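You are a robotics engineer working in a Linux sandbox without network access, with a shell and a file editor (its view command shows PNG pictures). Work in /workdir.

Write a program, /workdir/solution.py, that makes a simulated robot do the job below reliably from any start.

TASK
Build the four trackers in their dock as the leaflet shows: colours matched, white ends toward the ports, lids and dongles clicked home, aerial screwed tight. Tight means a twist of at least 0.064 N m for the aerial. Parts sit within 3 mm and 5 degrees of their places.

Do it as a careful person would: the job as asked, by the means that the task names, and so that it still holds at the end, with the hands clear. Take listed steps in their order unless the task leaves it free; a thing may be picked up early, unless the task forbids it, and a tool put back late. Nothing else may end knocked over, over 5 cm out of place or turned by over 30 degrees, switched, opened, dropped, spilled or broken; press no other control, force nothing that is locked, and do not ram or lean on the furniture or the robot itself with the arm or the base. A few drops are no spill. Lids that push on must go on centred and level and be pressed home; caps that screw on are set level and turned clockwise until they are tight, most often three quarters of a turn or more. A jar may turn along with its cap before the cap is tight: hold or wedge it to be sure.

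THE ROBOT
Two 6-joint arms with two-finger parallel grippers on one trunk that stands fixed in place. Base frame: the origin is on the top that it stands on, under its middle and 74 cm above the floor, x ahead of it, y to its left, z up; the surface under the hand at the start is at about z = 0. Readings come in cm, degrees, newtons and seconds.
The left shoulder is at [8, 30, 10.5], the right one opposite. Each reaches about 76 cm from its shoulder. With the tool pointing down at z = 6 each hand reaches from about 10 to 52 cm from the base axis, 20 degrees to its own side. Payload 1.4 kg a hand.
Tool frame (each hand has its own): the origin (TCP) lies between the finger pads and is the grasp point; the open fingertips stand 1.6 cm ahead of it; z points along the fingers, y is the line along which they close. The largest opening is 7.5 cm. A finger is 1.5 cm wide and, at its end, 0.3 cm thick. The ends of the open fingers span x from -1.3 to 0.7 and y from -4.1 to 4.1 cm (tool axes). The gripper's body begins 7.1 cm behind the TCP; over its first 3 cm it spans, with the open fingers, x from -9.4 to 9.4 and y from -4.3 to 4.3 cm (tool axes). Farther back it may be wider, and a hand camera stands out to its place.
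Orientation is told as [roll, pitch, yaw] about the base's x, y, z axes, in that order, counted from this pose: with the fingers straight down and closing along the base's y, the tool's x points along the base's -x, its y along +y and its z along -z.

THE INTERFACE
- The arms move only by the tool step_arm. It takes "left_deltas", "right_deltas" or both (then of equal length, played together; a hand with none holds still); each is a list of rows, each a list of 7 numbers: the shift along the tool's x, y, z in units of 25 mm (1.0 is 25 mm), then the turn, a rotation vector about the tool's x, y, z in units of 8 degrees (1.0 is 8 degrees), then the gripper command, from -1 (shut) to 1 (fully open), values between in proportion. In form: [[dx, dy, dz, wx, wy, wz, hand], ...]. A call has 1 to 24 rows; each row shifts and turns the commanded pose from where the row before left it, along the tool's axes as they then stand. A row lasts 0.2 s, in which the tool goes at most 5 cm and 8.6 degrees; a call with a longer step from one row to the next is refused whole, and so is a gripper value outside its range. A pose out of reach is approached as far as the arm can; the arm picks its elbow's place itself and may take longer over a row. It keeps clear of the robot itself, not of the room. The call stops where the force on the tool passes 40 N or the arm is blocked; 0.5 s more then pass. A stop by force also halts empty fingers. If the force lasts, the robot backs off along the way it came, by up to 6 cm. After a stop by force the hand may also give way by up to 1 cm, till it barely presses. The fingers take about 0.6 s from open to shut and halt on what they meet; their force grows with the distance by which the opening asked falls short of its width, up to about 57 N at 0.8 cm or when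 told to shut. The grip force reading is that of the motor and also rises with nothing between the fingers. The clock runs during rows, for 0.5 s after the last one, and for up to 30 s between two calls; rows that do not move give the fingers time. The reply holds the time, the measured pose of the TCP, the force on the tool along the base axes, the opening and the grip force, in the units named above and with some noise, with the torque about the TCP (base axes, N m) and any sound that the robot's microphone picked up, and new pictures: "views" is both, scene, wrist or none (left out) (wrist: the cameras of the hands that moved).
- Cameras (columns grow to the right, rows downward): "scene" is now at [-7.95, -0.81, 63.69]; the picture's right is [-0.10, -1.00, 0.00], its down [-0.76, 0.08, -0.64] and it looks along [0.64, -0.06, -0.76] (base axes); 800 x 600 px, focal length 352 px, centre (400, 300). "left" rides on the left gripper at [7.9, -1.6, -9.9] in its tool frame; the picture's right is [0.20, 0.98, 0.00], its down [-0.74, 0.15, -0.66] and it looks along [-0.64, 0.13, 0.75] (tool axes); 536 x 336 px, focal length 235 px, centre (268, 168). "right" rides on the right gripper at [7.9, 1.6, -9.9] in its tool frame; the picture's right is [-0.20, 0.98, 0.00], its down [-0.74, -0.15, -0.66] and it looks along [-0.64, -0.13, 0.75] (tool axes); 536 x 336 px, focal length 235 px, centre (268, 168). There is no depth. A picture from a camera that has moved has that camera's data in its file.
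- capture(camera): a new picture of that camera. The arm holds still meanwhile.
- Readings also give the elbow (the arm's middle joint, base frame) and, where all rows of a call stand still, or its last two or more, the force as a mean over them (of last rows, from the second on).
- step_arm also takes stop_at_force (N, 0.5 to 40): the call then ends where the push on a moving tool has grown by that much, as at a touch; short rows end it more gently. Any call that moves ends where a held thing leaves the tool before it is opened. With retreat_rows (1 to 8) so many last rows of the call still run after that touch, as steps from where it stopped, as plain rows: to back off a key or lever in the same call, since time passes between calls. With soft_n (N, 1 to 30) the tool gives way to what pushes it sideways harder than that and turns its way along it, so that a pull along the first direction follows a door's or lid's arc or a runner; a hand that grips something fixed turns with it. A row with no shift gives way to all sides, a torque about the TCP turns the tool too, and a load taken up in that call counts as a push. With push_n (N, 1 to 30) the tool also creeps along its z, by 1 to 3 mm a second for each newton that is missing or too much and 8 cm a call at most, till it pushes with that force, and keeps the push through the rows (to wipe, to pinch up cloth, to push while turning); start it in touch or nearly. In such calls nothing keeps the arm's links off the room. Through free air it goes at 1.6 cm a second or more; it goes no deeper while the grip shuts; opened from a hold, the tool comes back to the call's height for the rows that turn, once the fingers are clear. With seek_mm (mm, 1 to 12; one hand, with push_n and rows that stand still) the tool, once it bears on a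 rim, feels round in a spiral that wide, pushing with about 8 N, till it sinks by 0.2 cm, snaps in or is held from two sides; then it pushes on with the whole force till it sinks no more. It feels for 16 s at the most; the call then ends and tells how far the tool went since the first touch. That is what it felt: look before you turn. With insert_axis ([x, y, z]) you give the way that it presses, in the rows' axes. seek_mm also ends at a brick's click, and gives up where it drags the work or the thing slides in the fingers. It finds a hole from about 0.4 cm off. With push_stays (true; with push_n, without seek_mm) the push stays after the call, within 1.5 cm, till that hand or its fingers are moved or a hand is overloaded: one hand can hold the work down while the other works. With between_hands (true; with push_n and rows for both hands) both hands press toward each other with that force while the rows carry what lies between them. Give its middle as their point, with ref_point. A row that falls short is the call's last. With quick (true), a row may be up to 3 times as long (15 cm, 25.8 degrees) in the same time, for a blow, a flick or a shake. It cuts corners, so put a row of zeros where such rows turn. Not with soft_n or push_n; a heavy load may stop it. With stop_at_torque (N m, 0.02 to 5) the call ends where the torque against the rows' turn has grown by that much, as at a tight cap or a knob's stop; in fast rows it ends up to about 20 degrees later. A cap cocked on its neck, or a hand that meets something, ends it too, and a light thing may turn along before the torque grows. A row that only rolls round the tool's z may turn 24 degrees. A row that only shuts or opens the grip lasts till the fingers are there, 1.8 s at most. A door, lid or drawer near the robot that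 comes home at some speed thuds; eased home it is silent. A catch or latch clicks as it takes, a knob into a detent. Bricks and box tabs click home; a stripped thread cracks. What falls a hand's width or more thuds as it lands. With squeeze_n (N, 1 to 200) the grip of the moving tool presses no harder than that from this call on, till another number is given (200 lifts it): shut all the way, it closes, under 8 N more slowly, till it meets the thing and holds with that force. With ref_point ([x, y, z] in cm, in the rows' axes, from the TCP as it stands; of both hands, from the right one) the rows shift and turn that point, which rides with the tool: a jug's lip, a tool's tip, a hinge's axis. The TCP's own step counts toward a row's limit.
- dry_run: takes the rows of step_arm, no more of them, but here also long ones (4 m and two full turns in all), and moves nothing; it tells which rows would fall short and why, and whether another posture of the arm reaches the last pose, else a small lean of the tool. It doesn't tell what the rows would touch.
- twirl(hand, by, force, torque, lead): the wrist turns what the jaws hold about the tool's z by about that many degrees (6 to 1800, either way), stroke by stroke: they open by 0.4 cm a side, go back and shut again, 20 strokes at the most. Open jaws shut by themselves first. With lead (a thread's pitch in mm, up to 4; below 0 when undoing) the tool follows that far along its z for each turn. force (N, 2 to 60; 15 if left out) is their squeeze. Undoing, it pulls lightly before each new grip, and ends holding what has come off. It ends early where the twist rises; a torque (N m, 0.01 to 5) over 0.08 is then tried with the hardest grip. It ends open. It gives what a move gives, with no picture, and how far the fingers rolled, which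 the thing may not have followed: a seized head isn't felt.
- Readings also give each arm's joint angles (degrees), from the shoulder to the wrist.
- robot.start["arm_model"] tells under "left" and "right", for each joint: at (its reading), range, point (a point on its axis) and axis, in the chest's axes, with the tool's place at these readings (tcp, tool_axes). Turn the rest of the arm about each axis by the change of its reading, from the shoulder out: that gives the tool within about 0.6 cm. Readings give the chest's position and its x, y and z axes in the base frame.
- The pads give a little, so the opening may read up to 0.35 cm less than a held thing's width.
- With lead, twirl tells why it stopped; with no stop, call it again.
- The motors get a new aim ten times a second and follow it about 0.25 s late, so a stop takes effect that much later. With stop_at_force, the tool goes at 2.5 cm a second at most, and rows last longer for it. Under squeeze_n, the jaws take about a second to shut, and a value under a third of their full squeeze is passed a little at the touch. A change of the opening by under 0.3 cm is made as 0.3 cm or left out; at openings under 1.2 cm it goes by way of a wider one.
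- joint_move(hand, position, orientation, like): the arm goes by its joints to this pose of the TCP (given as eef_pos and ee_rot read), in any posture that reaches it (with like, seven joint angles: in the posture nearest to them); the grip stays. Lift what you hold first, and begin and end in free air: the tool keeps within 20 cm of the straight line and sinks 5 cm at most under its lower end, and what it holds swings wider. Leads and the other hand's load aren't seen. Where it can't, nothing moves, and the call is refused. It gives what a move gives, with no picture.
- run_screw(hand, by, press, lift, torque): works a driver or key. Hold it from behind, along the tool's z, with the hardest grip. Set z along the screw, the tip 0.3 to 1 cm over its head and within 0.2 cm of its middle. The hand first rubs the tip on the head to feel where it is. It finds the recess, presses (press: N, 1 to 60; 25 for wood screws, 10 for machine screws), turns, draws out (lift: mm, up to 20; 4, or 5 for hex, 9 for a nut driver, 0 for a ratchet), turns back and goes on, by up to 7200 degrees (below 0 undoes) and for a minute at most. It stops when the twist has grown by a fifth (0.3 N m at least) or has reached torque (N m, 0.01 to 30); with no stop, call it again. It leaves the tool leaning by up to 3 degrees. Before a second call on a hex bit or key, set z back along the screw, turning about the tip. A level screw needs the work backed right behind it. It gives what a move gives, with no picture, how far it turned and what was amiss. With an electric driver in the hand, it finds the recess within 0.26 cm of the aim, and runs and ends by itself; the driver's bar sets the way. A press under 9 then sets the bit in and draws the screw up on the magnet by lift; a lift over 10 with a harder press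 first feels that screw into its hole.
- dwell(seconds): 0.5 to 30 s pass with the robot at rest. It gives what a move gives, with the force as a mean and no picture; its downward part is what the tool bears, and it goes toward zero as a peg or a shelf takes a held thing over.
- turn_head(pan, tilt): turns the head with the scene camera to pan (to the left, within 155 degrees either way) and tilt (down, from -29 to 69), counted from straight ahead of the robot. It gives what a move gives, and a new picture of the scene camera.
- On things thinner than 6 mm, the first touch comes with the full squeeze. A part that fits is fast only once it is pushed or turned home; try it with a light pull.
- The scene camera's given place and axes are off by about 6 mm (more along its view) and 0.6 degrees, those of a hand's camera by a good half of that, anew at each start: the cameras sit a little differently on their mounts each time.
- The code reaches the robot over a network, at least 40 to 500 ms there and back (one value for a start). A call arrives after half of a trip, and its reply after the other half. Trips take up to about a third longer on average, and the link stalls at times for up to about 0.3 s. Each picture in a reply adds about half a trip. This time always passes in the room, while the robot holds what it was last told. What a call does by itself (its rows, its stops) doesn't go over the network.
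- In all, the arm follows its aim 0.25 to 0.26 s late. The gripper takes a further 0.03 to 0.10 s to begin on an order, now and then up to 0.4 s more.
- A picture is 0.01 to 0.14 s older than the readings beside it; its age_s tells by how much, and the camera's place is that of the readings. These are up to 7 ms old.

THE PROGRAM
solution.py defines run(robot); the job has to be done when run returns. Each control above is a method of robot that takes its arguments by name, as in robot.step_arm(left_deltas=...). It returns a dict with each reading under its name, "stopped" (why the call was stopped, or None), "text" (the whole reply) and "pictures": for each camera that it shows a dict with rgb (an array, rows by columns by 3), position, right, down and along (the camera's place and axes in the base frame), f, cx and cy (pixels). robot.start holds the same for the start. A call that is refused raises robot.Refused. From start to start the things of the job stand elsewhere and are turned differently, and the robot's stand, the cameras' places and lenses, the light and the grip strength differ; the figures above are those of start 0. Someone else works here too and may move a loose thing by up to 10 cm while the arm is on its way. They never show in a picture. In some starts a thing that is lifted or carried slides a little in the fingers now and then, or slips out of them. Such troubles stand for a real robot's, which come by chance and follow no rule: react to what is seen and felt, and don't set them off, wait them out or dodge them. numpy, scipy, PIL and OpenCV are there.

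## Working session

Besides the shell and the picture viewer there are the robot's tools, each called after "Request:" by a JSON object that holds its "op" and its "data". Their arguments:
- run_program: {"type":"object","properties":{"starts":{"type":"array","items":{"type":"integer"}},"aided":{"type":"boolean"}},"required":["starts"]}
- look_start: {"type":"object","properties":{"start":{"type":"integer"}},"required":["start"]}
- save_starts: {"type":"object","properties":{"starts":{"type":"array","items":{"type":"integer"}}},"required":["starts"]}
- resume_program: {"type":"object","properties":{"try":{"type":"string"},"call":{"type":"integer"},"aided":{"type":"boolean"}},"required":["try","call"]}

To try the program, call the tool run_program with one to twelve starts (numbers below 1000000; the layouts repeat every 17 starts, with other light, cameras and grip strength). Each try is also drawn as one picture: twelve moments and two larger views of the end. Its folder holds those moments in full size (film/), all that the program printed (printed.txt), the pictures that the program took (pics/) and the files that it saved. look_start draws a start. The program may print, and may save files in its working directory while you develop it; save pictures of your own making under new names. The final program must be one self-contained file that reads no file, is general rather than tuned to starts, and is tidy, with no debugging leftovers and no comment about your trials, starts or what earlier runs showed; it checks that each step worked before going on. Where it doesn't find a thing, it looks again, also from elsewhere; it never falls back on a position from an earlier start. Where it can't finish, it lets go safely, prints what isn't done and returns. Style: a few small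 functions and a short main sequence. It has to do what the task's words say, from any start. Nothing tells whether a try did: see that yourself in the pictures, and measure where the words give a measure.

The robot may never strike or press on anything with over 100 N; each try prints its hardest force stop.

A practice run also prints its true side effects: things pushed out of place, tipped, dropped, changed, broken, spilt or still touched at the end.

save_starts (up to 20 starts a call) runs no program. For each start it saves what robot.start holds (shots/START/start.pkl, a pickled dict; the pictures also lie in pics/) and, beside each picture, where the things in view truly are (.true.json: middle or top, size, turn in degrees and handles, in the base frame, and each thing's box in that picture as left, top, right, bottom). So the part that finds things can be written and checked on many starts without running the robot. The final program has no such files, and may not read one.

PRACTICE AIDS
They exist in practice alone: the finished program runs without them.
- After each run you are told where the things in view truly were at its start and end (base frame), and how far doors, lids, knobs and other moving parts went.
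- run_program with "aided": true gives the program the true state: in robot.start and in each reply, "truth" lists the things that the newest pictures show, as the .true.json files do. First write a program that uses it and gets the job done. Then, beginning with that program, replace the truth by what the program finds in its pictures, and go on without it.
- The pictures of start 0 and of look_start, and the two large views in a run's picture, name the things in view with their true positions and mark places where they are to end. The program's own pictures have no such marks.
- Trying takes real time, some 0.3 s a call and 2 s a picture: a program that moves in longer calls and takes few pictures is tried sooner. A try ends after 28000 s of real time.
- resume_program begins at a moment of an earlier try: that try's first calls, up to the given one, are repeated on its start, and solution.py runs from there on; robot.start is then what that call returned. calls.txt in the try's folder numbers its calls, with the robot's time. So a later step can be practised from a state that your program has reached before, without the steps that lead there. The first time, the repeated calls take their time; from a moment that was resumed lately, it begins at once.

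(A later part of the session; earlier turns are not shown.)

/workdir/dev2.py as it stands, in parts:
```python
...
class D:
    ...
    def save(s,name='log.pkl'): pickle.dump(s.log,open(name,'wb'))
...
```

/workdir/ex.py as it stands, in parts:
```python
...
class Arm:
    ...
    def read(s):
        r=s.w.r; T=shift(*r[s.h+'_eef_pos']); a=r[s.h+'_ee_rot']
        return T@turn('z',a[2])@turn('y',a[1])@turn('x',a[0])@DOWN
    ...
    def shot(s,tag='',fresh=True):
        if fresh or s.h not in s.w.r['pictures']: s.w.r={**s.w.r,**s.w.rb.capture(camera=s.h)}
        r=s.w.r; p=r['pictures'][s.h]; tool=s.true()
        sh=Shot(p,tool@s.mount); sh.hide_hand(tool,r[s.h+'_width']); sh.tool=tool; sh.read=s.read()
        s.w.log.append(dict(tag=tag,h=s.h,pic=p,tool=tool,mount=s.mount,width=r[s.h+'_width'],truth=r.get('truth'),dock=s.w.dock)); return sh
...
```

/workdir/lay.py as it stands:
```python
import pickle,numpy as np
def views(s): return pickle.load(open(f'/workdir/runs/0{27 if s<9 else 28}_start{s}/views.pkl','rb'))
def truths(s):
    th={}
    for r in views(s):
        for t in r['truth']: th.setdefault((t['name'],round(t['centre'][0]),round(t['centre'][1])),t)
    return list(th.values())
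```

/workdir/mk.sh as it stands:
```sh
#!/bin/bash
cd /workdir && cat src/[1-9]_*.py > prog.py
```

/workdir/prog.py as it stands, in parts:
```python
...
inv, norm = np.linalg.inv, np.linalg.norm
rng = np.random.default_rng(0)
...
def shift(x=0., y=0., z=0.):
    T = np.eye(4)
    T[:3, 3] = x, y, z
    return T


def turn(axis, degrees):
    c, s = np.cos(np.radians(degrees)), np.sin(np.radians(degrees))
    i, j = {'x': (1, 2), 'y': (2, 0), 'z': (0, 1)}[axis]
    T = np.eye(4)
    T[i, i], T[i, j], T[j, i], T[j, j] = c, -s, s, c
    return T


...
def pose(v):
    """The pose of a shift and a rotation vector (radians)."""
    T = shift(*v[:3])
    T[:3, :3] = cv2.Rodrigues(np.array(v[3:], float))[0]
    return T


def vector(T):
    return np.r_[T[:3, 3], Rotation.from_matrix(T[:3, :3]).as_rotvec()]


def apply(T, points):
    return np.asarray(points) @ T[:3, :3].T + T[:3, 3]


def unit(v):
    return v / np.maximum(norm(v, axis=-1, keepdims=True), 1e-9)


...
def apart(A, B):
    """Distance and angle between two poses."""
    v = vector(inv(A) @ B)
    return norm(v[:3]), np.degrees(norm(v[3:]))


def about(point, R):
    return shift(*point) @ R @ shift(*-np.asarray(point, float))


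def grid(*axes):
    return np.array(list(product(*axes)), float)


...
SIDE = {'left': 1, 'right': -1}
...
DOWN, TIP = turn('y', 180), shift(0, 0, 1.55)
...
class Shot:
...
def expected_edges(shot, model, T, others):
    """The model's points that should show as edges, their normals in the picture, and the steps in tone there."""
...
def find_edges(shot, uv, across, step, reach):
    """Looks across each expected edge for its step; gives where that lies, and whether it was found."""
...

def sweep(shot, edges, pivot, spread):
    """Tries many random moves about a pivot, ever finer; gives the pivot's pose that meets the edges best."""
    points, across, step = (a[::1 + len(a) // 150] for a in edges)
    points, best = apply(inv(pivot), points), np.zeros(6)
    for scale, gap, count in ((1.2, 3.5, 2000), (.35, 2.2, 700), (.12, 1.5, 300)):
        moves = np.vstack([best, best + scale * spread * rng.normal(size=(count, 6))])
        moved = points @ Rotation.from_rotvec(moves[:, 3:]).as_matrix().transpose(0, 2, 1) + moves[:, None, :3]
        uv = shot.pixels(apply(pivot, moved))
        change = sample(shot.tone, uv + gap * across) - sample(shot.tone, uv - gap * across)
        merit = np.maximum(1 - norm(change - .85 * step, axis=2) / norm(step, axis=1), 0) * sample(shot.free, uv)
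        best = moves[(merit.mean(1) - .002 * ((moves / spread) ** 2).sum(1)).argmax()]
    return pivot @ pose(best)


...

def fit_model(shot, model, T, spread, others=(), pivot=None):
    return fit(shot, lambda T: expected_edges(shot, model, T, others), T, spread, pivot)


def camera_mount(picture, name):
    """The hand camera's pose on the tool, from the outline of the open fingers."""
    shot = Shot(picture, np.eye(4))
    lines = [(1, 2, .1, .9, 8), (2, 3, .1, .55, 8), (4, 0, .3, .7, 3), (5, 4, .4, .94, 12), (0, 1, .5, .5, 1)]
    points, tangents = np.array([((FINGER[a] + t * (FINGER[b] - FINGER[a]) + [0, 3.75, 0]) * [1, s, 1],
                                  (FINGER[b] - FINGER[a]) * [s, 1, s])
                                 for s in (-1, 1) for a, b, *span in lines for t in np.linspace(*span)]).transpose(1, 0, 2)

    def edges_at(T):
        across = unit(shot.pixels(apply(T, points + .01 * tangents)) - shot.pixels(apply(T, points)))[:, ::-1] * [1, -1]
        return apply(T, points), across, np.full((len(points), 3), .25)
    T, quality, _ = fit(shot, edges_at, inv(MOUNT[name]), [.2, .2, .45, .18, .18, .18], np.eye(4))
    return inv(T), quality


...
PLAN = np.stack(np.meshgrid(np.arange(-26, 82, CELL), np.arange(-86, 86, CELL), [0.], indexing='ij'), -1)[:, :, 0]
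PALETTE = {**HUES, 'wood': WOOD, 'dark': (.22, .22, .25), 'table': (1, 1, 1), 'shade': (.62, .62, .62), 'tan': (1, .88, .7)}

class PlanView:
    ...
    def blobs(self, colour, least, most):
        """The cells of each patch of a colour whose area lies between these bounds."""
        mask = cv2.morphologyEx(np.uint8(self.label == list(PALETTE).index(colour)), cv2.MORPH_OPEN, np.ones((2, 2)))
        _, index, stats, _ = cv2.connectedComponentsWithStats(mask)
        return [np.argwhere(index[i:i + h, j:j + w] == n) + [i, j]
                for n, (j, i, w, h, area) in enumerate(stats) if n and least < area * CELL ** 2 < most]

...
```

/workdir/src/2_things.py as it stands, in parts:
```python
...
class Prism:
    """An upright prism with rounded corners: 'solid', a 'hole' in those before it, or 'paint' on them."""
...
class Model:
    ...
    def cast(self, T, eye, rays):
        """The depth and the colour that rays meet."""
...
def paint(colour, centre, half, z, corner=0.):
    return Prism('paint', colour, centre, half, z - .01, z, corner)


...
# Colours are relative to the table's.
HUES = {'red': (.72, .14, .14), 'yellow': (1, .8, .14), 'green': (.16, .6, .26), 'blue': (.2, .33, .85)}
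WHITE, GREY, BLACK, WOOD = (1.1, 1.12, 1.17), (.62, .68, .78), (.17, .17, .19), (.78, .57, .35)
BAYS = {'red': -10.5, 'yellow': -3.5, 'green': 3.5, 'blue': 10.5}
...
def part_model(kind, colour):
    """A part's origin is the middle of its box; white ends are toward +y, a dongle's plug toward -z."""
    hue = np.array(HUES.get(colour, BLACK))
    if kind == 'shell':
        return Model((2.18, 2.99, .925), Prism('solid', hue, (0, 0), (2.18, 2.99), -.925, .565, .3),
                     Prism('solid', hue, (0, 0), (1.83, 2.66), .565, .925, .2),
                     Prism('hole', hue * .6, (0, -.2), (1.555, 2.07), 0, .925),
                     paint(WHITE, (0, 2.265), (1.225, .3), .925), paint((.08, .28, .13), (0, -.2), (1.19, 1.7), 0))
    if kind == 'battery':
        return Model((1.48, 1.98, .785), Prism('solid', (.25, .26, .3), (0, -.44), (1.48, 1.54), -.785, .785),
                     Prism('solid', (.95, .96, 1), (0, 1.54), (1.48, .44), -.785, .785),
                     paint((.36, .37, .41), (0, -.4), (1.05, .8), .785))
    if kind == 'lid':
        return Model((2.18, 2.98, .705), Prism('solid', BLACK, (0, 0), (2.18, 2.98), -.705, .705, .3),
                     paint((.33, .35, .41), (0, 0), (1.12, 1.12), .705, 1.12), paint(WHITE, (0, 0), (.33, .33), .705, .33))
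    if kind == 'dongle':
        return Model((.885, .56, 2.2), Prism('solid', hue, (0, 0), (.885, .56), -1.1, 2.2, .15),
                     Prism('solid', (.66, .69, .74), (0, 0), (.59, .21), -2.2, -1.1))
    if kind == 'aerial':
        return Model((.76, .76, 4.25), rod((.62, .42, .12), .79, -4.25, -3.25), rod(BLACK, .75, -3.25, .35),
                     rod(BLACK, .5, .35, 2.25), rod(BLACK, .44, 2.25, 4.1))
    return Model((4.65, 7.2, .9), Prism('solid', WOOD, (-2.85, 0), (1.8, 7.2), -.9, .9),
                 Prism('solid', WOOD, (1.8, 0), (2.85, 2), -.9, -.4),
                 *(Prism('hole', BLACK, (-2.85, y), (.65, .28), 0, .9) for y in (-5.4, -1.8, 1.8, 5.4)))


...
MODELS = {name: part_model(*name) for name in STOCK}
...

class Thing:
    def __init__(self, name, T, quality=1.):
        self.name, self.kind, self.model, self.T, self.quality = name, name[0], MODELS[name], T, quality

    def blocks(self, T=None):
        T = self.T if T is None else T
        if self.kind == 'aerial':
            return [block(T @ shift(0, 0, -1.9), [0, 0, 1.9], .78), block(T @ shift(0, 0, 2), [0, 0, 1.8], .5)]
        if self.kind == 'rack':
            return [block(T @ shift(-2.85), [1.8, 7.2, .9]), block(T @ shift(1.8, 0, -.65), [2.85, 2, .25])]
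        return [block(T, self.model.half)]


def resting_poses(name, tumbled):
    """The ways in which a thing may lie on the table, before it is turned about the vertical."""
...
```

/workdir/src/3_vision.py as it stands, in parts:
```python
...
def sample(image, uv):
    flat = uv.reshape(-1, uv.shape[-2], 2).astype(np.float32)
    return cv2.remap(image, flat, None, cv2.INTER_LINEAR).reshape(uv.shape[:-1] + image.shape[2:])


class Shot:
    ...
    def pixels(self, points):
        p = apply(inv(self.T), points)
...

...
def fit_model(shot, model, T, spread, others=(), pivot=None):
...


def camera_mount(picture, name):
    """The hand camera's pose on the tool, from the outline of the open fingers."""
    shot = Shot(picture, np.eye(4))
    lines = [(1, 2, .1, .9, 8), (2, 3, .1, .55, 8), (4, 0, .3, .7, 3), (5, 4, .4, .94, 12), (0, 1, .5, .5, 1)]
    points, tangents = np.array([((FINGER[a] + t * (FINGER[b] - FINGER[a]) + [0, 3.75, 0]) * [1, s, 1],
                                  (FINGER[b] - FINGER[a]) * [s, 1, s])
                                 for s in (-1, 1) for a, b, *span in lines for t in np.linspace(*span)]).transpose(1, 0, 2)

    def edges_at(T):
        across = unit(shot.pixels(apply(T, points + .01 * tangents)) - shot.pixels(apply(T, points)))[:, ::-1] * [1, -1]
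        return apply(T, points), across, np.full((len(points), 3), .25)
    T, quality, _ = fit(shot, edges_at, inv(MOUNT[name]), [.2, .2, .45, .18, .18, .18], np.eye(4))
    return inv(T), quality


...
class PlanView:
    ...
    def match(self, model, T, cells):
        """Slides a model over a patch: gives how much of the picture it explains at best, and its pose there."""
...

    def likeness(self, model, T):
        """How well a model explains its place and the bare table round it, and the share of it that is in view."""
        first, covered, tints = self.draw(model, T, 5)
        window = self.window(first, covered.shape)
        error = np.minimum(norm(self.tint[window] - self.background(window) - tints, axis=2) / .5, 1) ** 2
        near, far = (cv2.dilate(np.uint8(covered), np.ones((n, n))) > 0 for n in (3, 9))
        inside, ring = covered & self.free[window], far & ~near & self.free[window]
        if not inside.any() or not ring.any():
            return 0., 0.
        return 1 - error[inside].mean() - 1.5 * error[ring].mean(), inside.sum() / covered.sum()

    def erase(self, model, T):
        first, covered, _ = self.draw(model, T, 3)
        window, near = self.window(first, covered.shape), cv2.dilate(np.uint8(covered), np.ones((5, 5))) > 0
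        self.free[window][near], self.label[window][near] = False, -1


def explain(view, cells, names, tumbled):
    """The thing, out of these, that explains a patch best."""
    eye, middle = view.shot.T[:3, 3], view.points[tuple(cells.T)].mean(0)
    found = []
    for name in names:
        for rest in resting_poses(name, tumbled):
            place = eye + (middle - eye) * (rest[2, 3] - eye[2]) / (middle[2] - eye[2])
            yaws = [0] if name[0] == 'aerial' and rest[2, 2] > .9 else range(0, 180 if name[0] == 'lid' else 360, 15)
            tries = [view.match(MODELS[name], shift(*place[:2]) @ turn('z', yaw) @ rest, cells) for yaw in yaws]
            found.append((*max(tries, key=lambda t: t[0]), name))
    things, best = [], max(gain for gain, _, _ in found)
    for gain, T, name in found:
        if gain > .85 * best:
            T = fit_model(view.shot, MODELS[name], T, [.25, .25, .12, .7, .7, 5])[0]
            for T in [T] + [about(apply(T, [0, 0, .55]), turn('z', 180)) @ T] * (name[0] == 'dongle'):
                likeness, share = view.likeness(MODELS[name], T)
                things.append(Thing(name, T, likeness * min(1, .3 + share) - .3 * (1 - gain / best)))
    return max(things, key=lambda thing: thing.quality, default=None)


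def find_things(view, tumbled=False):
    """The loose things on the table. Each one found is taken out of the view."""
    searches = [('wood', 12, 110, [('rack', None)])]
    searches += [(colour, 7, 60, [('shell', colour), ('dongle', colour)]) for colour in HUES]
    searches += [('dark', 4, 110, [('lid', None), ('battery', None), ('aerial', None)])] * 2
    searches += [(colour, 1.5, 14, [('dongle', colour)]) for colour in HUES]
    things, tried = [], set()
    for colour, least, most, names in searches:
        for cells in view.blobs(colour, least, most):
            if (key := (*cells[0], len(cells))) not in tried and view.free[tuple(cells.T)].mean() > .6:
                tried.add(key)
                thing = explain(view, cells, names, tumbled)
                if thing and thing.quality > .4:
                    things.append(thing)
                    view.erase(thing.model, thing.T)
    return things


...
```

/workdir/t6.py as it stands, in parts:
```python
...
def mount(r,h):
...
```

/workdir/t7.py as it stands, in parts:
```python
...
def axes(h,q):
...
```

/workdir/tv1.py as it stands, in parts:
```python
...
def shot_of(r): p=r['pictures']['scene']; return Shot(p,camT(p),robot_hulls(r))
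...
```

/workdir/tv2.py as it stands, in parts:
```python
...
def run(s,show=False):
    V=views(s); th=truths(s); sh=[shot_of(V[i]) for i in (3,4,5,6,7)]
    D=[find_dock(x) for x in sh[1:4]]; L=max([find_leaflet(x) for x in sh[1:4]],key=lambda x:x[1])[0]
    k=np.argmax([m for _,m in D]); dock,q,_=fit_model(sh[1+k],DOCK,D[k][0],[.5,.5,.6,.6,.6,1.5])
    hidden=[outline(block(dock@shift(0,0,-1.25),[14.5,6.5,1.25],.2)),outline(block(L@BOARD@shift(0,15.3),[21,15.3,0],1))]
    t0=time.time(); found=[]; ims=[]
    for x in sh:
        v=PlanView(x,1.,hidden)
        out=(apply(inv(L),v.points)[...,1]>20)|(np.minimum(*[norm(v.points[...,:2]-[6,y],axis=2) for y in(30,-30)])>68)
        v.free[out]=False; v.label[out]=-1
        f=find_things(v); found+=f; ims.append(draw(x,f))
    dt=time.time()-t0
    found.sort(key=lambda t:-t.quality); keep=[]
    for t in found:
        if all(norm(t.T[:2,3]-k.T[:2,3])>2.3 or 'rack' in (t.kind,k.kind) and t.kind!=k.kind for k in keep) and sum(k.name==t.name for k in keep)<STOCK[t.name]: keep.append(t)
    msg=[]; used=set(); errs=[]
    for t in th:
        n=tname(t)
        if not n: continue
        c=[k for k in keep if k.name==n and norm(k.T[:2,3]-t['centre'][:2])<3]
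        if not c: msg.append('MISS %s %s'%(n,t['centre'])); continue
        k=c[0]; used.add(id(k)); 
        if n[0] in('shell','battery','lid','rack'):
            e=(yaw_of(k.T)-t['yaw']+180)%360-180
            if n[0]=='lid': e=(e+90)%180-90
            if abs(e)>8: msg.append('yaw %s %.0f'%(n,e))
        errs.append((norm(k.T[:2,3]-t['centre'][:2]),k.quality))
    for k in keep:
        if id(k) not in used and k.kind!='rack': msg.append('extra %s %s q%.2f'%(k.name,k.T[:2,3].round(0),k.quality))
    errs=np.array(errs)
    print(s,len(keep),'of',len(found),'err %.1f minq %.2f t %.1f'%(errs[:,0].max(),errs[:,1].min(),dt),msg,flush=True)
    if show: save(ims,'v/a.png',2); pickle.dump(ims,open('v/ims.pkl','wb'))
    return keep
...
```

```bash
cd /workdir; export OMP_NUM_THREADS=1; python3 - <<'E'
import re
p='src/2_things.py'; s=open(p).read()
s=s.replace("HUES = {'red': (.72, .14, .14), 'yellow': (1, .8, .14), 'green': (.16, .6, .26), 'blue': (.2, .33, .85)}","HUES = {'red': (.78, .2, .2), 'yellow': (1.02, .8, .19), 'green': (.19, .6, .31), 'blue': (.2, .35, .84)}")
s=s.replace("WHITE, GREY, BLACK, WOOD = (1.1, 1.12, 1.17), (.62, .68, .78), (.17, .17, .19), (.78, .57, .35)","WHITE, GREY, BLACK, WOOD = (1.12, 1.12, 1.15), (.62, .68, .78), (.19, .2, .22), (.78, .57, .35)")
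s=s.replace("paint((.08, .28, .13), (0, -.2)","paint((.12, .29, .18), (0, -.2)")
s=s.replace("Prism('solid', (.25, .26, .3), (0, -.44)","Prism('solid', (.26, .27, .3), (0, -.44)").replace("Prism('solid', (.95, .96, 1), (0, 1.54)","Prism('solid', WHITE, (0, 1.54)").replace("paint((.36, .37, .41), (0, -.4)","paint((.42, .43, .46), (0, -.4)")
s=s.replace("Prism('solid', (.66, .69, .74), (0, 0), (.59, .21)","Prism('solid', (.62, .63, .65), (0, 0), (.59, .21)")
s=s.replace('''class Thing:
''','''def twins(kind):
    """Turns of a part that a picture hardly tells apart."""
    if kind == 'battery':
        return [about([0, -.44, 0], turn('z', yaw)) for yaw in (0, 90, 180, 270)]
    return [np.eye(4)] + {'dongle': [about([0, 0, .55], DOWN)], 'shell': [turn('z', 180)]}.get(kind, [])


class Thing:
''')
open(p,'w').write(s)
p='src/3_vision.py'; s=open(p).read()
a=s.index("    def likeness(self, model, T):"); b=s.index("    def erase(self")
s=s[:a]+s[b:]
a=s.index("def explain(view"); b=s.index("def find_things(")
s=s[:a]+'''def explain(view, cells, names, tumbled):
    """The thing, out of these, that explains a patch best."""
    eye, middle = view.shot.T[:3, 3], view.points[tuple(cells.T)].mean(0)
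    found = []
    for name in names:
        for rest in resting_poses(name, tumbled):
            place = eye + (middle - eye) * (rest[2, 3] - eye[2]) / (middle[2] - eye[2])
            yaws = range(0, {'rack': 360, 'aerial': 1 if rest[2, 2] > .9 else 360}.get(name[0], 180), 18)
            tries = [view.match(MODELS[name], shift(*place[:2]) @ turn('z', yaw) @ rest, cells) for yaw in yaws]
            found.append((*max(tries, key=lambda t: t[0]), name))
    best = max(gain for gain, _, _ in found)
    things = [recognise(view.shot, name, T, [.25, .25, .12, .7, .7, 5]) for gain, T, name in found if gain > .85 * best]
    return max(things, key=lambda thing: thing.quality, default=None)


'''+s[b:]
s=s.replace('''def camera_mount(''','''def likeness(shot, model, T):
    """How well the colours of a model's upper faces agree with the picture, each colour counting the same."""
    above, eye = T[:3, 3] + [0, 0, 1000], shot.T[:3, 3]
    rays = unit(grid(*[np.linspace(-1, 1, 41) * norm(model.half)] * 2, [-1000]))
    depth, colour = model.cast(T, above, rays)
    patches = np.float32(colour.sum(1) * (depth < 1e5)).reshape(41, 41)
    inner = (cv2.morphologyEx(patches, cv2.MORPH_GRADIENT, np.ones((3, 3))).ravel() == 0) & (depth < 1e5)
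    points, colour = above + rays[inner] * depth[inner, None], colour[inner]
    uv = shot.pixels(points)[None]
    free = sample(shot.free, uv)[0] > .99
    shown = free & (abs(model.cast(T, eye, unit(points - eye))[0] - norm(points - eye, axis=1)) < .05)
    errors = norm(sample(shot.rgb, uv)[0] - colour, axis=1)
    marks = [np.median(errors[shown & (colour == c).all(1)]) for c in np.unique(colour[shown], axis=0)]
    return np.mean(1 / (1 + (np.array(marks) / .35) ** 2)) * min(1, .3 + free.mean()) if marks else 0.


def recognise(shot, name, T, spread, others=()):
    """Fits a thing near T, and finds out which way round it lies."""
    model = MODELS[name]
    T, agreed, _ = fit_model(shot, model, T, spread, others)
    twin = max(twins(name[0]), key=lambda twin: likeness(shot, model, T @ twin))
    if np.trace(twin) < 3.9:
        T, agreed, _ = fit_model(shot, model, T @ twin, np.multiply(spread, [.5, .5, 1, 1, 1, .5]), others)
    return Thing(name, T, np.sqrt(agreed) * likeness(shot, model, T))


def camera_mount(''')
s=s.replace('''def find_things(view, tumbled=False):
    """The loose things on the table. Each one found is taken out of the view."""
''','''def find_things(view, known=(), tumbled=False):
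    """The loose things on the table, other than the known ones."""
    for thing in known:
        view.erase(thing.model, thing.T)
''')
s=s.replace("thing.quality > .4:","thing.quality > .45:")
open(p,'w').write(s)
p='tv2.py'; s=open(p).read()
s=s.replace("for i in (3,4,5,6,7)]","for i in (5,4,6,3,7)]").replace("sh[1:4]","sh[:3]").replace("sh[1+k]","sh[k]")
s=s.replace("f=find_things(v);","f=find_things(v,[t for t in found if t.quality>.7]);")
s=s.replace("<3]","<4]")
s=s.replace("        errs.append(","""        if n[0]=='dongle':
            z=k.T[:3,2]; e=(np.degrees(np.arctan2(z[1],z[0]))+90-t['yaw']+180)%360-180
            if abs(e)>12: msg.append('yaw %s %.0f %.2f'%(n,e,k.T[2,3]))
        errs.append(""")
open(p,'w').write(s)
E
./mk.sh; python3 tv2.py
```

```text
0 17 of 17 err 1.7 minq 0.75 t 5.8 ["MISS ('lid', None) [14.7, -35.9, 0.7]"]
1 18 of 19 err 1.8 minq 0.70 t 8.2 []
2 18 of 19 err 1.4 minq 0.69 t 10.6 ["yaw ('battery', None) -174"]
3 18 of 25 err 1.6 minq 0.53 t 8.0 []
4 18 of 21 err 1.6 minq 0.70 t 6.2 []
5 16 of 19 err 1.8 minq 0.68 t 6.3 ["MISS ('lid', None) [8.9, -48.0, 0.7]"]
6 18 of 24 err 0.7 minq 0.74 t 6.1 ["extra ('aerial', None) [ 37. -62.] q0.85", "extra ('dongle', 'blue') [ 20. -55.] q0.75"]
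7 18 of 20 err 1.9 minq 0.71 t 7.5 []
8 17 of 34 err 3.1 minq 0.66 t 9.7 ["MISS ('battery', None) [15.4, -24.3, 0.8]", "MISS ('lid', None) [26.2, -46.5, 0.7]", "MISS ('dongle', 'yellow') [13.8, -43.9, 0.6]", "MISS ('lid', None) [20.9, -60.4, 0.7]", "extra ('aerial', None) [ 38. -59.] q0.93", "extra ('lid', None) [ 20. -32.] q0.85", "extra ('battery', None) [39. 19.] q0.83", "extra ('lid', None) [ 45. -35.] q0.80"]
9 18 of 21 err 2.3 minq 0.70 t 7.4 []
10 16 of 21 err 2.4 minq 0.71 t 6.9 ["MISS ('battery', None) [33.6, 0.0, 0.8]"]
11 18 of 36 err 2.1 minq 0.75 t 13.0 ["MISS ('battery', None) [14.4, 41.9, 0.8]", "extra ('battery', None) [17. 67.] q0.81"]
12 17 of 20 err 1.7 minq 0.73 t 5.1 ["MISS ('battery', None) [8.9, -8.3, 0.8]", "MISS ('lid', None) [14.7, -42.8, 0.7]", "extra ('battery', None) [ 16. -44.] q0.70"]
13 18 of 22 err 1.9 minq 0.69 t 6.8 []
14 17 of 17 err 0.7 minq 0.76 t 5.2 ["MISS ('battery', None) [10.5, 3.6, 0.8]", "MISS ('dongle', 'green') [14.3, -40.0, 0.6]", "extra ('battery', None) [ 28. -79.] q0.57"]
15 17 of 25 err 2.0 minq 0.74 t 9.0 ["MISS ('battery', None) [44.4, 26.4, 0.8]"]
16 18 of 22 err 1.4 minq 0.47 t 8.0 ["yaw ('shell', 'green') 180"]
```

```bash
cd /workdir; export OMP_NUM_THREADS=1; cat > tv4.py <<'E'
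from tv2 import *
C=[]
for s,P in [(0,[14.7,-35.9]),(5,[8.9,-48]),(8,[18,-40]),(10,[33.6,0]),(11,[14.4,41.9]),(12,[8.9,-8.3]),(12,[14.7,-42.8]),(14,[10.5,3.6]),(14,[14.3,-40]),(15,[44.4,26.4]),(16,None),(14,[28,-79])]:
    k=run(s,True); ims=pickle.load(open('v/ims.pkl','rb')); V=views(s)
    if P is None: P=[t for t in k if t.name==('shell','green')][0].T[:2,3]
    best=min(range(5),key=lambda j:norm(shot_of(V[(5,4,6,3,7)[j]]).pixels(np.r_[P,1.])-[400,300]))
    u,v=np.clip((2*shot_of(V[(5,4,6,3,7)[best]]).pixels(np.r_[P,1.])).astype(int),170,[1430,1030])
    C.append(ims[best][v-170:v+170,u-170:u+170])
save(C,'v/a.png',4)
E
python3 tv4.py >/dev/null
```

```text
(no output)
```

View /workdir/v/a.png

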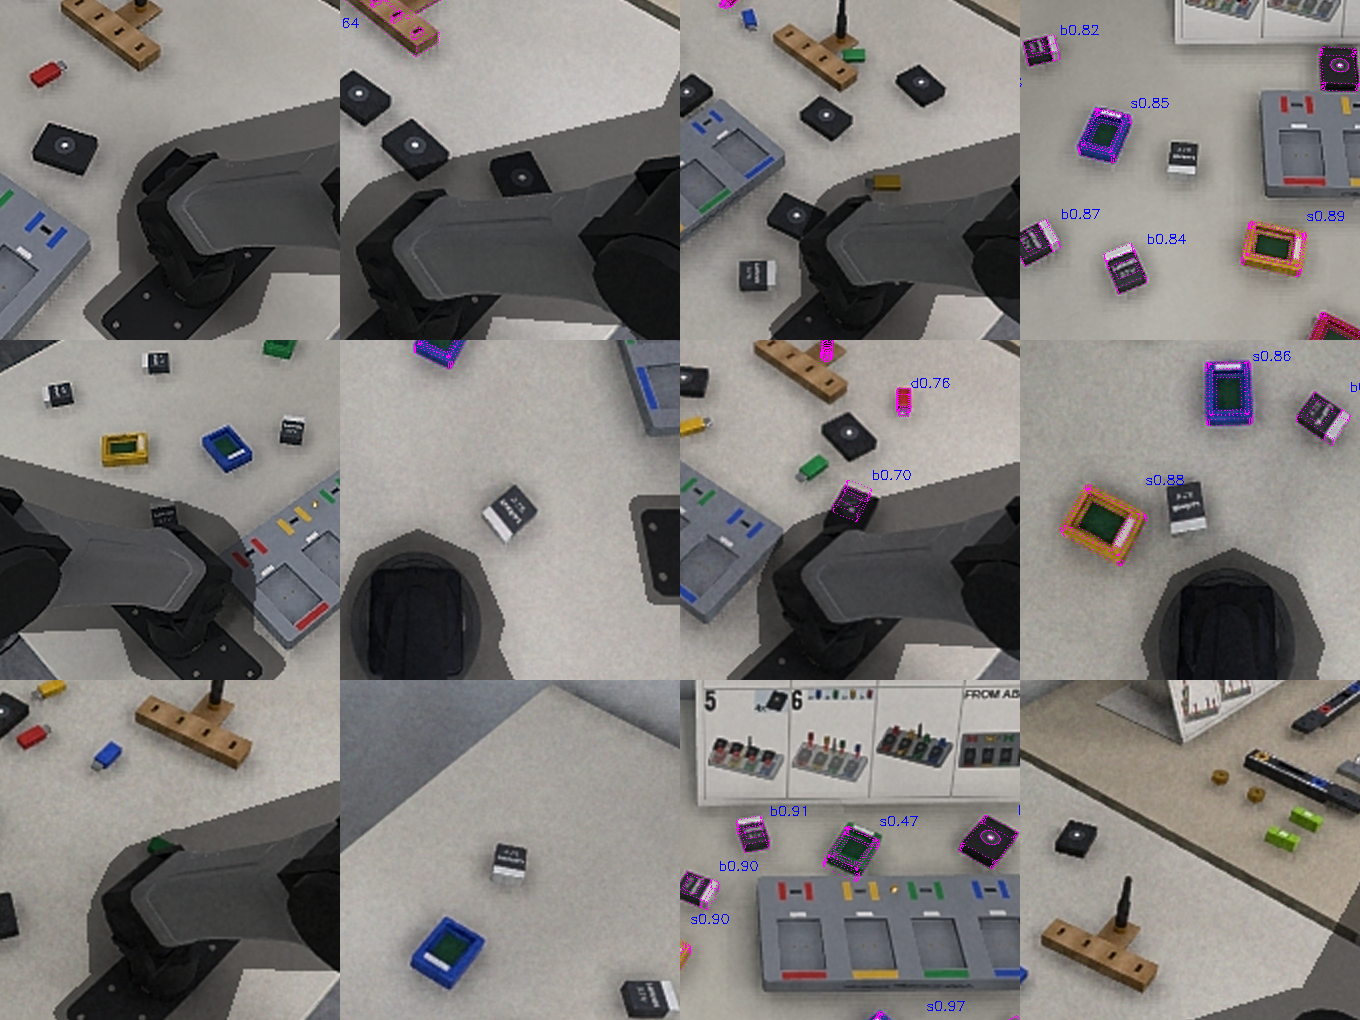

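```bash
cd /workdir; cat arm.py | sed -n 1,200p | grep -n "hide_hand" -A14 | head -40; grep -n "def hide_hand" -A12 geo.py; grep -n "corner2(" -r --include=*.py . runs/01[2-9]*/*.py runs/02[0-6]*/*.py 2>/dev/null | cut -c1-260 | head; ls runs/020_start1; cat solution.py
```

```text
144:    def hide_hand(self, tool, width):
145-        for s in (-1, 1):
146-            finger = apply(tool, FINGER * [1, s, 1] + [0, s * width / 2, 0])
147-            self.hide(finger[[0, 1, 2, 4, 5, 6]])
148-            self.hide(finger[[2, 3, 5, 6]])
149-        self.hide(apply(tool, [[x, y, z] for x, z in ((1, -6.5), (0, -14)) for y in (-6.5, 6.5)]))
150-
151-
152-def sample(image, uv):
153-    flat = uv.reshape(-1, uv.shape[-2], 2).astype(np.float32)
154-    return cv2.remap(image, flat, None, cv2.INTER_LINEAR).reshape(uv.shape[:-1] + image.shape[2:])
155-
156-
./ex2.py:86:def corner2(a,goal,held,half,depth,sg,lag,dip=.22,o=.2,Fl=2.,Fn=2.,female=False,maxtilt=8,**kw):
./runs/019_start1/solution.py:20:        t1=corner2(a,D@goal@shift(0,0,.5),held@low,(.6,.22),.6,sg,lag,dip=.15,o=.2,maxtilt=10,Fl=1.5)
./runs/023_start1/solution.py:34:        t1=corner2(a,D@goal@shift(0,0,-.5),held@low,(.6,.22),.5,sg,lag,dip=.17,o=.2,maxtilt=14,Fl=1.5); state(('corner',sg,t1),D)
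./runs/015_start1/solution.py:16:        t1=corner2(a,D@goal,held,half,depth,sg,lag,dip=.2,o=.2,female=True)
runs/015_start1/solution.py:16:        t1=corner2(a,D@goal,held,half,depth,sg,lag,dip=.2,o=.2,female=True)
runs/019_start1/solution.py:20:        t1=corner2(a,D@goal@shift(0,0,.5),held@low,(.6,.22),.6,sg,lag,dip=.15,o=.2,maxtilt=10,Fl=1.5)
runs/023_start1/solution.py:34:        t1=corner2(a,D@goal@shift(0,0,-.5),held@low,(.6,.22),.5,sg,lag,dip=.17,o=.2,maxtilt=14,Fl=1.5); state(('corner',sg,t1),D)
calls.txt
film
film.png
log.pkl
o.txt
pics
printed.txt
solution.py
import sys
sys.path.insert(0, '/workdir')
from ex2 import *
import ex,ex2
ex.print=ex2.print=say
def run(robot):
    w=World(robot,'/workdir/state1.pkl'); w.ims=[]
    a=w.arms['right']
    for tq,f in ((.07,15),(.08,15),(.1,15),(.13,15),(.17,20),(.22,30),(.3,40),(.45,50)):
        w.r=robot.twirl(hand='right',by=720,force=f,torque=tq,lead=.7); say(tq,w.r['time'],said(w))
        if 'crack' in w.r['text']: break
```

```bash
cd /workdir; export OMP_NUM_THREADS=1; python3 - <<'E'
p='src/3_vision.py'; s=open(p).read()
s=s.replace("'dark': (.22, .22, .25), 'table': (1, 1, 1), 'shade': (.62, .62, .62)","'dark': (.3, .3, .33), 'table': (1, 1, 1), 'shade': (.72, .72, .72)")
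s=s.replace("""        _, index, stats, _ = cv2.connectedComponentsWithStats(mask)""","""        _, index, stats, _ = cv2.connectedComponentsWithStats(cv2.morphologyEx(mask, cv2.MORPH_CLOSE, np.ones((3, 3))))""")
# full covariance in fit
a=s.index("def sweep("); b=s.index("def fit_model(")
s=s[:a]+'''def doubt(*spread):
    """The covariance of a pose that may be off by so many cm along, and so many degrees about, its axes."""
    return np.diag(np.r_[spread[:3], np.radians(spread[3:])] ** 2)


def sweep(shot, edges, pivot, covariance):
    """Tries many random moves about a pivot, ever finer; gives the pivot's pose that meets the edges best."""
    points, across, step = (a[::1 + len(a) // 150] for a in edges)
    points, root, best = apply(inv(pivot), points), np.linalg.cholesky(covariance), np.zeros(6)
    for scale, gap, count in ((1.2, 3.5, 2000), (.35, 2.2, 700), (.12, 1.5, 300)):
        draws = np.vstack([best, best + scale * rng.normal(size=(count, 6))])
        moves = draws @ root.T
        moved = points @ Rotation.from_rotvec(moves[:, 3:]).as_matrix().transpose(0, 2, 1) + moves[:, None, :3]
        uv = shot.pixels(apply(pivot, moved))
        change = sample(shot.tone, uv + gap * across) - sample(shot.tone, uv - gap * across)
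        merit = np.maximum(1 - norm(change - .85 * step, axis=2) / norm(step, axis=1), 0) * sample(shot.free, uv)
        best = draws[(merit.mean(1) - .002 * (draws ** 2).sum(1)).argmax()]
    return pivot @ pose(root @ best)


def fit(shot, edges_at, T, covariance, pivot=None):
    """Fits a pose near T to the edges in a picture. The covariance is that of the pivot, a frame fixed to it.

    Gives the pose, the share of edges that agree, and the information about the pivot's pose.
    """
    prior = shift(*T[:3, 3]) if pivot is None else pivot
    pivot, offset, firmness = prior, inv(prior) @ T, inv(covariance)
    for reach in (0, 3.5, 2, 1.5):
        edges = edges_at(pivot @ offset)
        if len(edges[0]) < 6:
            return T, 0., np.zeros((6, 6))
        if not reach:
            pivot = sweep(shot, edges, pivot, covariance)
            continue
        points, across = apply(inv(pivot), edges[0]), edges[1]
        target, found = find_edges(shot, shot.pixels(edges[0]), across, edges[2], reach)
        for scale in np.geomspace(reach / 2, max(.4, reach / 6), 5):
            to_camera = inv(shot.T) @ pivot
            p = apply(to_camera, points)
            miss = ((shot.pixels(apply(pivot, points)) - target) * across).sum(1)
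            pull = np.c_[across, -(across * p[:, :2]).sum(1) / p[:, 2]] * shot.f / p[:, 2:] @ to_camera[:3, :3]
            J = np.c_[pull, np.cross(points, pull)]
            weight = found / (1 + (miss / scale) ** 2) ** 2 / (2 * scale) ** 2
            information = J.T * weight @ J
            gradient = J.T @ (weight * miss) + firmness @ vector(inv(prior) @ pivot)
            pivot = pivot @ pose(-np.linalg.solve(information + firmness, gradient))
    return pivot @ offset, np.mean(found & (abs(miss) < .8)), information


'''+s[b:]
s=s.replace('''def fit_model(shot, model, T, spread, others=(), pivot=None):
    return fit(shot, lambda T: expected_edges(shot, model, T, others), T, spread, pivot)''','''def fit_model(shot, model, T, covariance, others=(), pivot=None):
    return fit(shot, lambda T: expected_edges(shot, model, T, others), T, covariance, pivot)''')
s=s.replace("def recognise(shot, name, T, spread, others=()):","def recognise(shot, name, T, covariance, others=()):")
s=s.replace("fit_model(shot, model, T, spread, others)","fit_model(shot, model, T, covariance, others)")
s=s.replace("np.multiply(spread, [.5, .5, 1, 1, 1, .5])","doubt(.15, .15, .12, .7, .7, 3)")
s=s.replace("[.2, .2, .45, .18, .18, .18]","doubt(.2, .2, .45, .18, .18, .18)")
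s=s.replace("[.25, .25, .12, .7, .7, 5])","doubt(.25, .25, .12, .7, .7, 5))")
open(p,'w').write(s)
for p in('tv1.py','tv2.py'):
    s=open(p).read().replace("[.5,.5,.6,.6,.6,1.5]","doubt(.5,.5,.6,.6,.6,1.5)"); open(p,'w').write(s)
E
./mk.sh; python3 tv2.py; cat > tv5.py <<'E'
from prog import *
from lay import *
from t6 import mount
for s in range(17):
    r=views(s)[0]; o=[]
    for h in SIDE:
        M,q=camera_mount(r['pictures'][h],h); M0=mount(r,h)
        d=apply(M@inv(M0),[0,0,1.5])-[0,0,1.5]
        o.append('%.2f %s %.2f'%(q,(10*d).round(1),apart(M,M0)[1]))
    print(s,*o)
E
python3 tv5.py
```

```text
0 17 of 17 err 1.7 minq 0.75 t 8.1 ["MISS ('lid', None) [14.7, -35.9, 0.7]"]
1 18 of 19 err 2.0 minq 0.78 t 11.1 []
2 18 of 21 err 1.4 minq 0.70 t 12.1 ["yaw ('battery', None) -175"]
3 18 of 27 err 1.6 minq 0.54 t 9.0 []
4 18 of 21 err 1.6 minq 0.72 t 7.2 []
5 16 of 20 err 1.8 minq 0.68 t 8.1 ["MISS ('lid', None) [8.9, -48.0, 0.7]"]
6 18 of 25 err 0.7 minq 0.74 t 8.3 ["extra ('aerial', None) [ 37. -62.] q0.85", "extra ('dongle', 'blue') [ 20. -55.] q0.76"]
7 18 of 22 err 1.9 minq 0.71 t 8.0 []
8 17 of 37 err 3.1 minq 0.67 t 11.7 ["MISS ('lid', None) [26.2, -46.5, 0.7]", "MISS ('dongle', 'yellow') [13.8, -43.9, 0.6]", "MISS ('lid', None) [20.9, -60.4, 0.7]", "extra ('aerial', None) [ 38. -59.] q0.93", "extra ('lid', None) [ 20. -32.] q0.85", "extra ('lid', None) [ 45. -35.] q0.80"]
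9 18 of 21 err 2.3 minq 0.70 t 7.6 []
10 17 of 22 err 2.4 minq 0.70 t 8.9 []
11 18 of 37 err 2.1 minq 0.74 t 15.0 ["MISS ('battery', None) [14.4, 41.9, 0.8]", "extra ('battery', None) [31. 62.] q0.77"]
12 17 of 21 err 1.3 minq 0.74 t 6.7 ["MISS ('lid', None) [14.7, -42.8, 0.7]"]
13 18 of 21 err 1.9 minq 0.71 t 7.6 []
14 17 of 17 err 0.7 minq 0.77 t 6.6 ["MISS ('dongle', 'green') [14.3, -40.0, 0.6]"]
15 18 of 27 err 1.9 minq 0.74 t 9.8 []
16 18 of 22 err 1.4 minq 0.46 t 8.4 ["yaw ('shell', 'green') 180"]
left mount [ 0.113  0.199 -0.587  0.001  0.    -0.   ] 0.875 0.21226148
right mount [-0.076 -0.029  0.373  0.001  0.001  0.002] 0.890625 0.23718068
0 0.88 [-0.4 -0.1  0.6] 0.03 0.89 [-0.  0.  0.] 0.01
left mount [ 0.234  0.353  0.213  0.001 -0.    -0.001] 0.890625 0.21805045
right mount [-0.133 -0.003 -0.419  0.001  0.     0.   ] 0.8125 0.22484308
1 0.91 [-0.1 -0.   0.1] 0.06 0.84 [ 0.   0.  -0.1] 0.02
left mount [-0.179 -0.163 -0.255  0.    -0.    -0.   ] 0.84375 0.18517344
right mount [-0.05  -0.026  0.637  0.    -0.     0.   ] 0.65625 0.15310767
2 0.84 [ 0.  -0.  -0.2] 0.04 0.67 [-0.  -0.   0.1] 0.01
left mount [ 0.209 -0.041  0.151  0.001  0.     0.   ] 0.796875 0.19534415
right mount [ 0.194 -0.458 -0.673  0.001  0.     0.   ] 0.890625 0.20709002
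3 0.81 [-0. -0.  0.] 0.03 0.92 [ 0.2  0.  -0.5] 0.05
left mount [-0.168 -0.049 -0.112  0.    -0.     0.   ] 0.9375 0.23078969
right mount [-0.387  0.196  0.921 -0.    -0.    -0.   ] 0.8125 0.20632209
4 0.95 [ 0.  0. -0.] 0.03 0.81 [-0.1 -0.   0.1] 0.07
left mount [ 0.219 -0.007 -0.025  0.    -0.    -0.   ] 0.9375 0.22395147
right mount [0.014 0.012 0.314 0.    0.    0.001] 0.828125 0.19303761
5 0.94 [-0. -0.  0.] 0.04 0.86 [ 0.  0. -0.] 0.01
left mount [0.032 0.173 0.363 0.001 0.    0.   ] 0.9375 0.22503744
right mount [ 0.011 -0.009  0.239  0.     0.001  0.002] 0.859375 0.23135641
6 0.97 [-0.   0.   0.1] 0.02 0.88 [-0.  0.  0.] 0.01
left mount [ 0.204  0.118 -0.113  0.     0.001  0.001] 0.640625 0.17910011
right mount [ 0.051 -0.06  -0.397  0.    -0.001 -0.001] 0.78125 0.18577191
7 0.64 [-0.2 -0.   0.3] 0.04 0.78 [ 0.  -0.  -0.2] 0.02
left mount [ 0.201  0.105 -0.398  0.     0.001  0.   ] 0.96875 0.1992565
right mount [-0.078 -0.007 -0.355 -0.    -0.001 -0.001] 0.8125 0.20994431
8 0.95 [-0. -0.  0.] 0.04 0.83 [ 0. -0. -0.] 0.02
left mount [-0.04  -0.269  0.146  0.     0.001  0.001] 0.84375 0.19982898
right mount [-0.074  0.004  0.539  0.001  0.     0.001] 0.78125 0.26182306
9 0.88 [ 0.1  0.  -0.3] 0.05 0.80 [-0. -0.  0.] 0.01
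left mount [ 0.263 -0.223  0.405  0.001 -0.    -0.001] 0.875 0.21754125
right mount [ 0.047 -0.413  0.195  0.    -0.    -0.001] 0.8125 0.19278365
10 0.88 [ 0. -0. -0.] 0.05 0.81 [ 0.2 -0.  -0.5] 0.07
left mount [-0.092 -0.065  0.627 -0.     0.     0.001] 0.90625 0.20782505
right mount [ 0.205  0.053 -0.489 -0.     0.     0.   ] 0.921875 0.25533473
11 0.95 [0. 0. 0.] 0.02 0.95 [ 0.   0.  -0.1] 0.04
left mount [ 0.059  0.067 -0.311  0.001 -0.    -0.   ] 0.96875 0.19661927
right mount [-0.088  0.219  0.777 -0.     0.     0.   ] 0.859375 0.21514545
12 0.97 [-0.  0.  0.] 0.01 0.88 [-0.  -0.   0.1] 0.03
left mount [-0.053  0.162 -0.461  0.001 -0.    -0.001] 0.96875 0.23888972
right mount [ 0.062  0.129 -0.109  0.     0.001  0.001] 0.8125 0.20424247
13 0.97 [-0. -0.  0.] 0.02 0.81 [-0.  -0.   0.1] 0.02
left mount [ 0.257 -0.242 -0.2    0.001 -0.    -0.001] 0.953125 0.21749932
right mount [-0.164 -0.067 -0.061  0.     0.     0.   ] 0.828125 0.2042716
14 0.95 [ 0.  -0.  -0.1] 0.05 0.83 [ 0.  0. -0.] 0.03
left mount [ 0.156 -0.06   0.247  0.     0.     0.001] 0.9375 0.22133069
right mount [-0.18  -0.173  0.779 -0.     0.     0.001] 0.875 0.23865949
15 0.94 [0. 0. 0.] 0.03 0.88 [0. 0. 0.] 0.03
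left mount [-0.103  0.098  0.053 -0.001 -0.     0.   ] 0.984375 0.22159591
right mount [ 0.107  0.061 -0.124  0.001 -0.    -0.001] 0.828125 0.20429847
16 0.98 [-0.  0.  0.] 0.02 0.86 [ 0.1 -0.  -0.1] 0.03
```

```bash
cd /workdir; export OMP_NUM_THREADS=1; grep -n "corner2" -B8 -A3 runs/015_start1/solution.py | cut -c1-220; cat runs/018_start1/solution.py | cut -c1-240; cat runs/023_start1/solution.py | cut -c1-240; grep -n "twirl" runs/021_start1/o.txt runs/021_start1/calls.txt | cut -c1-400 | head -5; sed -n 1,30p runs/021_start1/o.txt | cut -c1-500
```

```text
8-    name,near,M,goal,z,half,depth,oth='tracker lid',np.array([43.4,-15.4]),LID,S@shift(0,0,1.7),.5,(1.9,2.7),.2,[(SHELL['yellow'],S)]
9-    a.jmove(down([30,-22,12])); w.r=robot.capture(camera='scene')
10-    T=w.truth(name,near); T[2,3]=0
11-    y,t=choose(a,T,goal,z); wd=2*(3 if y%180==0 else 2.2)
12-    held=pick(a,M,T,grasp(z,y,t),wd,squeeze=55); carry(a,held,goal)
13-    for k in range(8):
14-        lag=hover(a,w.dock@goal@shift(0,0,1.3)@inv(held),views='wrist'); sh=a.shot('over',False)
15-        held=inhand(a,M,held,sh,reaches=(5,3,1.5)); D=see_dock(a,sh,[(M,sh.tool@held)]+[(m,w.dock@T) for m,T in oth]); sg=[(1,1),(1,-1),(-1,1),(-1,-1)][k%4]
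16:        t1=corner2(a,D@goal,held,half,depth,sg,lag,dip=.2,o=.2,female=True)
17-        say(sg,'touch',t1,'end',err(D@goal,a.true()@held),w.r['right_force'],w.rel(name,w.dock[:3,3])[1:],w.thing('dock')['centre'],said(w))
18-    T=a.true()
19-    for F in (4,8,12,16,20,24,28,12,0):
import sys
sys.path.insert(0, '/workdir')
from ex2 import *
def run(robot):
    w=World(robot,'/workdir/state1.pkl'); w.ims=[]; rng=np.random.default_rng(0)
    a=w.arms['right']; anchor(a)
    name='blue dongle'; M=DONGLE['blue']; T=shift(36.7,-28.8,.58)@turn('z',-125)@turn('x',90)
    flat=turn('x',-90)
    opts=[flat@grasp(-.05,y,t,0,-1.4) for y,t in((90,-30),(-90,30))]
    G=max(opts,key=lambda G:slack(a.q(T@G))); say([slack(a.q(T@G)) for G in opts])
    held=pick(a,M,T,G,1.8,squeeze=20); say('held',f3(vector(held)),w.r['right_width'])
    a.line(shift(0,0,5)@a.true())
    s=np.sign(-held[0,2]); say('plug toward tool x',s)
    wall=w.dock@shift(-7,6.49,-H)   # y outward
    def at(n,h): return wall@shift(0,n,h)@turn('z',90*s)@DOWN@inv(TIP)
    L=3.65
    P=lambda al,extra: at(L*np.cos(np.radians(al))+.25-extra,.7+L*np.sin(np.radians(al)))
    say(slack(a.q(P(30,0))),(P(30,0)@held)[:3,2],wall[:3,1])
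    a.jmove(shift(0,0,4)@P(30,-1)); a.line(P(30,-1),step=1,views='wrist'); a.shot('pre',False); say(w.thing(name))
    a.grip(-1,squeeze_n=3); say(w.r['right_grip_force'],w.r['right_width'])
    for al in (30,45,60,75,88):
        a.line(P(al,.5),step=.3,views='wrist'); sh=a.shot('piv',False); w.ims.append(sh.raw); t=w.thing(name)
        say(al,err(P(al,0),a.true()),w.r['right_force'],w.r['right_grip_force'],t and (t['tilt'],t['centre'],t['foot_top_z']),w.thing('dock')['centre'],said(w),w.r['stopped'])
    a.grip(-1,squeeze_n=50); a.line(P(88,-1.5),step=.5); a.line(shift(0,0,4)@a.true(),views='wrist'); sh=a.shot('up',False); w.ims.append(sh.raw)
    say(w.thing(name),(a.true()@TIP)[:3,3])
    fin(w)
import sys
sys.path.insert(0, '/workdir')
from ex2 import *
import ex,ex2
ex.print=ex2.print=say
def run(robot):
    w=World(robot,'/workdir/state1.pkl'); w.ims=[]; rng=np.random.default_rng(0)
    a=w.arms['right']; anchor(a); a.g=-1; a.grip(-1,squeeze_n=50)
    name='blue dongle'; M=DONGLE['blue']
    t=w.thing(name); say(t)
    G=grasp(1.4,-90,0); T=a.true()
    say('tool in dock',(inv(w.dock)@T).round(2))
    a.line(shift(0,0,1)@T)
    a.jmove(w.dock@shift(-10.5,4.4,4.5)@grasp(1.4,-90,0),views='wrist'); sh=a.shot('over',False); say(w.thing(name))
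    D=see_dock(a,sh); best=[]
    for t in range(-40,41,8):
        h=inv(grasp(1.4,-90,t)); T,q,_=refine(sh,M,sh.tool@h,sh.tool@h,(.03,.25,.25,.1,.01,.01),[(DOCK,D)],reaches=(6,3,1.5)); n=len(refine.last[0])
        best.append((q,t,n,err(D@shift(-10.5,4.4,4.5),T),inv(sh.tool)@T)); say(best[-1][:4])
    held=max(best,key=lambda b:b[0])[4]
    low=shift(0,0,-2.2); goal=shift(-10.5,4.4,0)
    def look(z,lag=None):
        nonlocal held
        lag=hover(a,w.dock@goal@shift(0,0,z)@inv(held@low),lag,views='wrist'); sh=a.shot('over',False)
        D=see_dock(a,sh,[(M,sh.tool@held)])
        T,q,_=refine(sh,M,sh.tool@held,sh.tool@held,(.03,.15,.15,.06,.01,.01),[(DOCK,D)],reaches=(4,2,1.5)); w.ims.append(overlay(sh,T,1)); say(' inhand',round(q,2),err(sh.tool@held,T),'rel',err(D@goal,T@low),w.rel(name)[1:]); held=inv(sh.t
        return D,lag
    def state(tag,D): say(tag,err(D@goal,a.true()@held@low),w.r['right_force'],w.rel(name)[1:],said(w))
    for dx,dy in ((0,0),(0,.1),(0,-.1),(.1,0),(-.1,0),(0,0)):
        D,lag=look(1.0); P=lambda z: D@goal@shift(dx,dy,z)@inv(held@low)
        qplay(a,landlegs(a,P(.1),lag)+[(qf(a,P(-.3),[0,0,-3],D[:3,3]*0+(D@goal)[:3,3])+lag,5)]); state(('straight',dx,dy),D)
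        qplay(a,[(a.q(shift(0,0,1.5)@a.true()),4)])
    for k in range(8):
        D,lag=look(1.0); sg=[(1,1),(1,-1),(-1,1),(-1,-1)][k%4]
        t1=corner2(a,D@goal@shift(0,0,-.5),held@low,(.6,.22),.5,sg,lag,dip=.17,o=.2,maxtilt=14,Fl=1.5); state(('corner',sg,t1),D)
        qplay(a,[(a.q(shift(0,0,1.5)@a.true()),4)])
    fin(w)
runs/021_start1/o.txt:17:twirl t 76.4 [ 21.49 -13.24   6.7 ] F [-0.2, 0.5, 0.8] M [-0.01, 0.0, 0.01] w 2.44 0.1 None ['fingers rolled: 720.0', 'strokes: 5']
runs/021_start1/calls.txt:12:12 76.4 s twirl
far q 0.73 mm [0.1, -1.4, 0.0] deg [-0.0, 0.0, -0.0]
near q 0.79 mm [1.2, -1.7, -0.3] deg [-0.2, -0.1, 0.1]
at q 0.70 mm [-0.4, 0.1, 1.0] deg [-0.1, 0.1, 0.3]
mm [-1.5, 2.7, -4.4] deg [-0.1, -0.6, 0.5]
shut t 8.4 [ 36.35 -43.69   4.56] F [0.9, -0.3, 1.3] M [0.01, -0.01, -0.01] w 1.47 27.3 None []
lift t 10.5 [ 36.2  -43.73   6.91] F [-0.6, 0.5, -0.2] M [-0.01, -0.02, -0.02] w 1.47 27.4 None []
 inhand q 0.46 mm [0.1, 0.2, -0.1] deg [0.3, 0.2, -0.0]
 inhand q 0.50 mm [0.7, 0.1, 0.0] deg [0.1, -0.4, 0.0]
 dock q 0.96 mm [-1.0, -0.4, -0.7] deg [-0.0, -0.1, -0.0]
rel mm [-0.2, -0.1, 16.7] deg [0.2, -0.5, 0.2]
 dock q 0.96 mm [-1.1, -0.2, -0.6] deg [0.0, -0.1, -0.0]
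rel mm [-0.1, 1.2, 15.0] deg [-0.1, -0.2, 0.2]
down t 21.9 [ 21.73 -13.21   6.58] F [0.0, -0.4, 2.6] M [0.01, -0.03, 0.01] w 1.5 27.4 None []
 inhand q 0.40 mm [0.4, 0.1, -0.2] deg [0.1, -0.4, -0.0]
 dock q 0.95 mm [-1.3, 0.1, -0.7] deg [0.0, -0.0, 0.1]
rel mm [1.2, 0.3, 2.8] deg [0.5, -0.4, 0.1]
twirl t 76.4 [ 21.49 -13.24   6.7 ] F [-0.2, 0.5, 0.8] M [-0.01, 0.0, 0.01] w 2.44 0.1 None ['fingers rolled: 720.0', 'strokes: 5']
```

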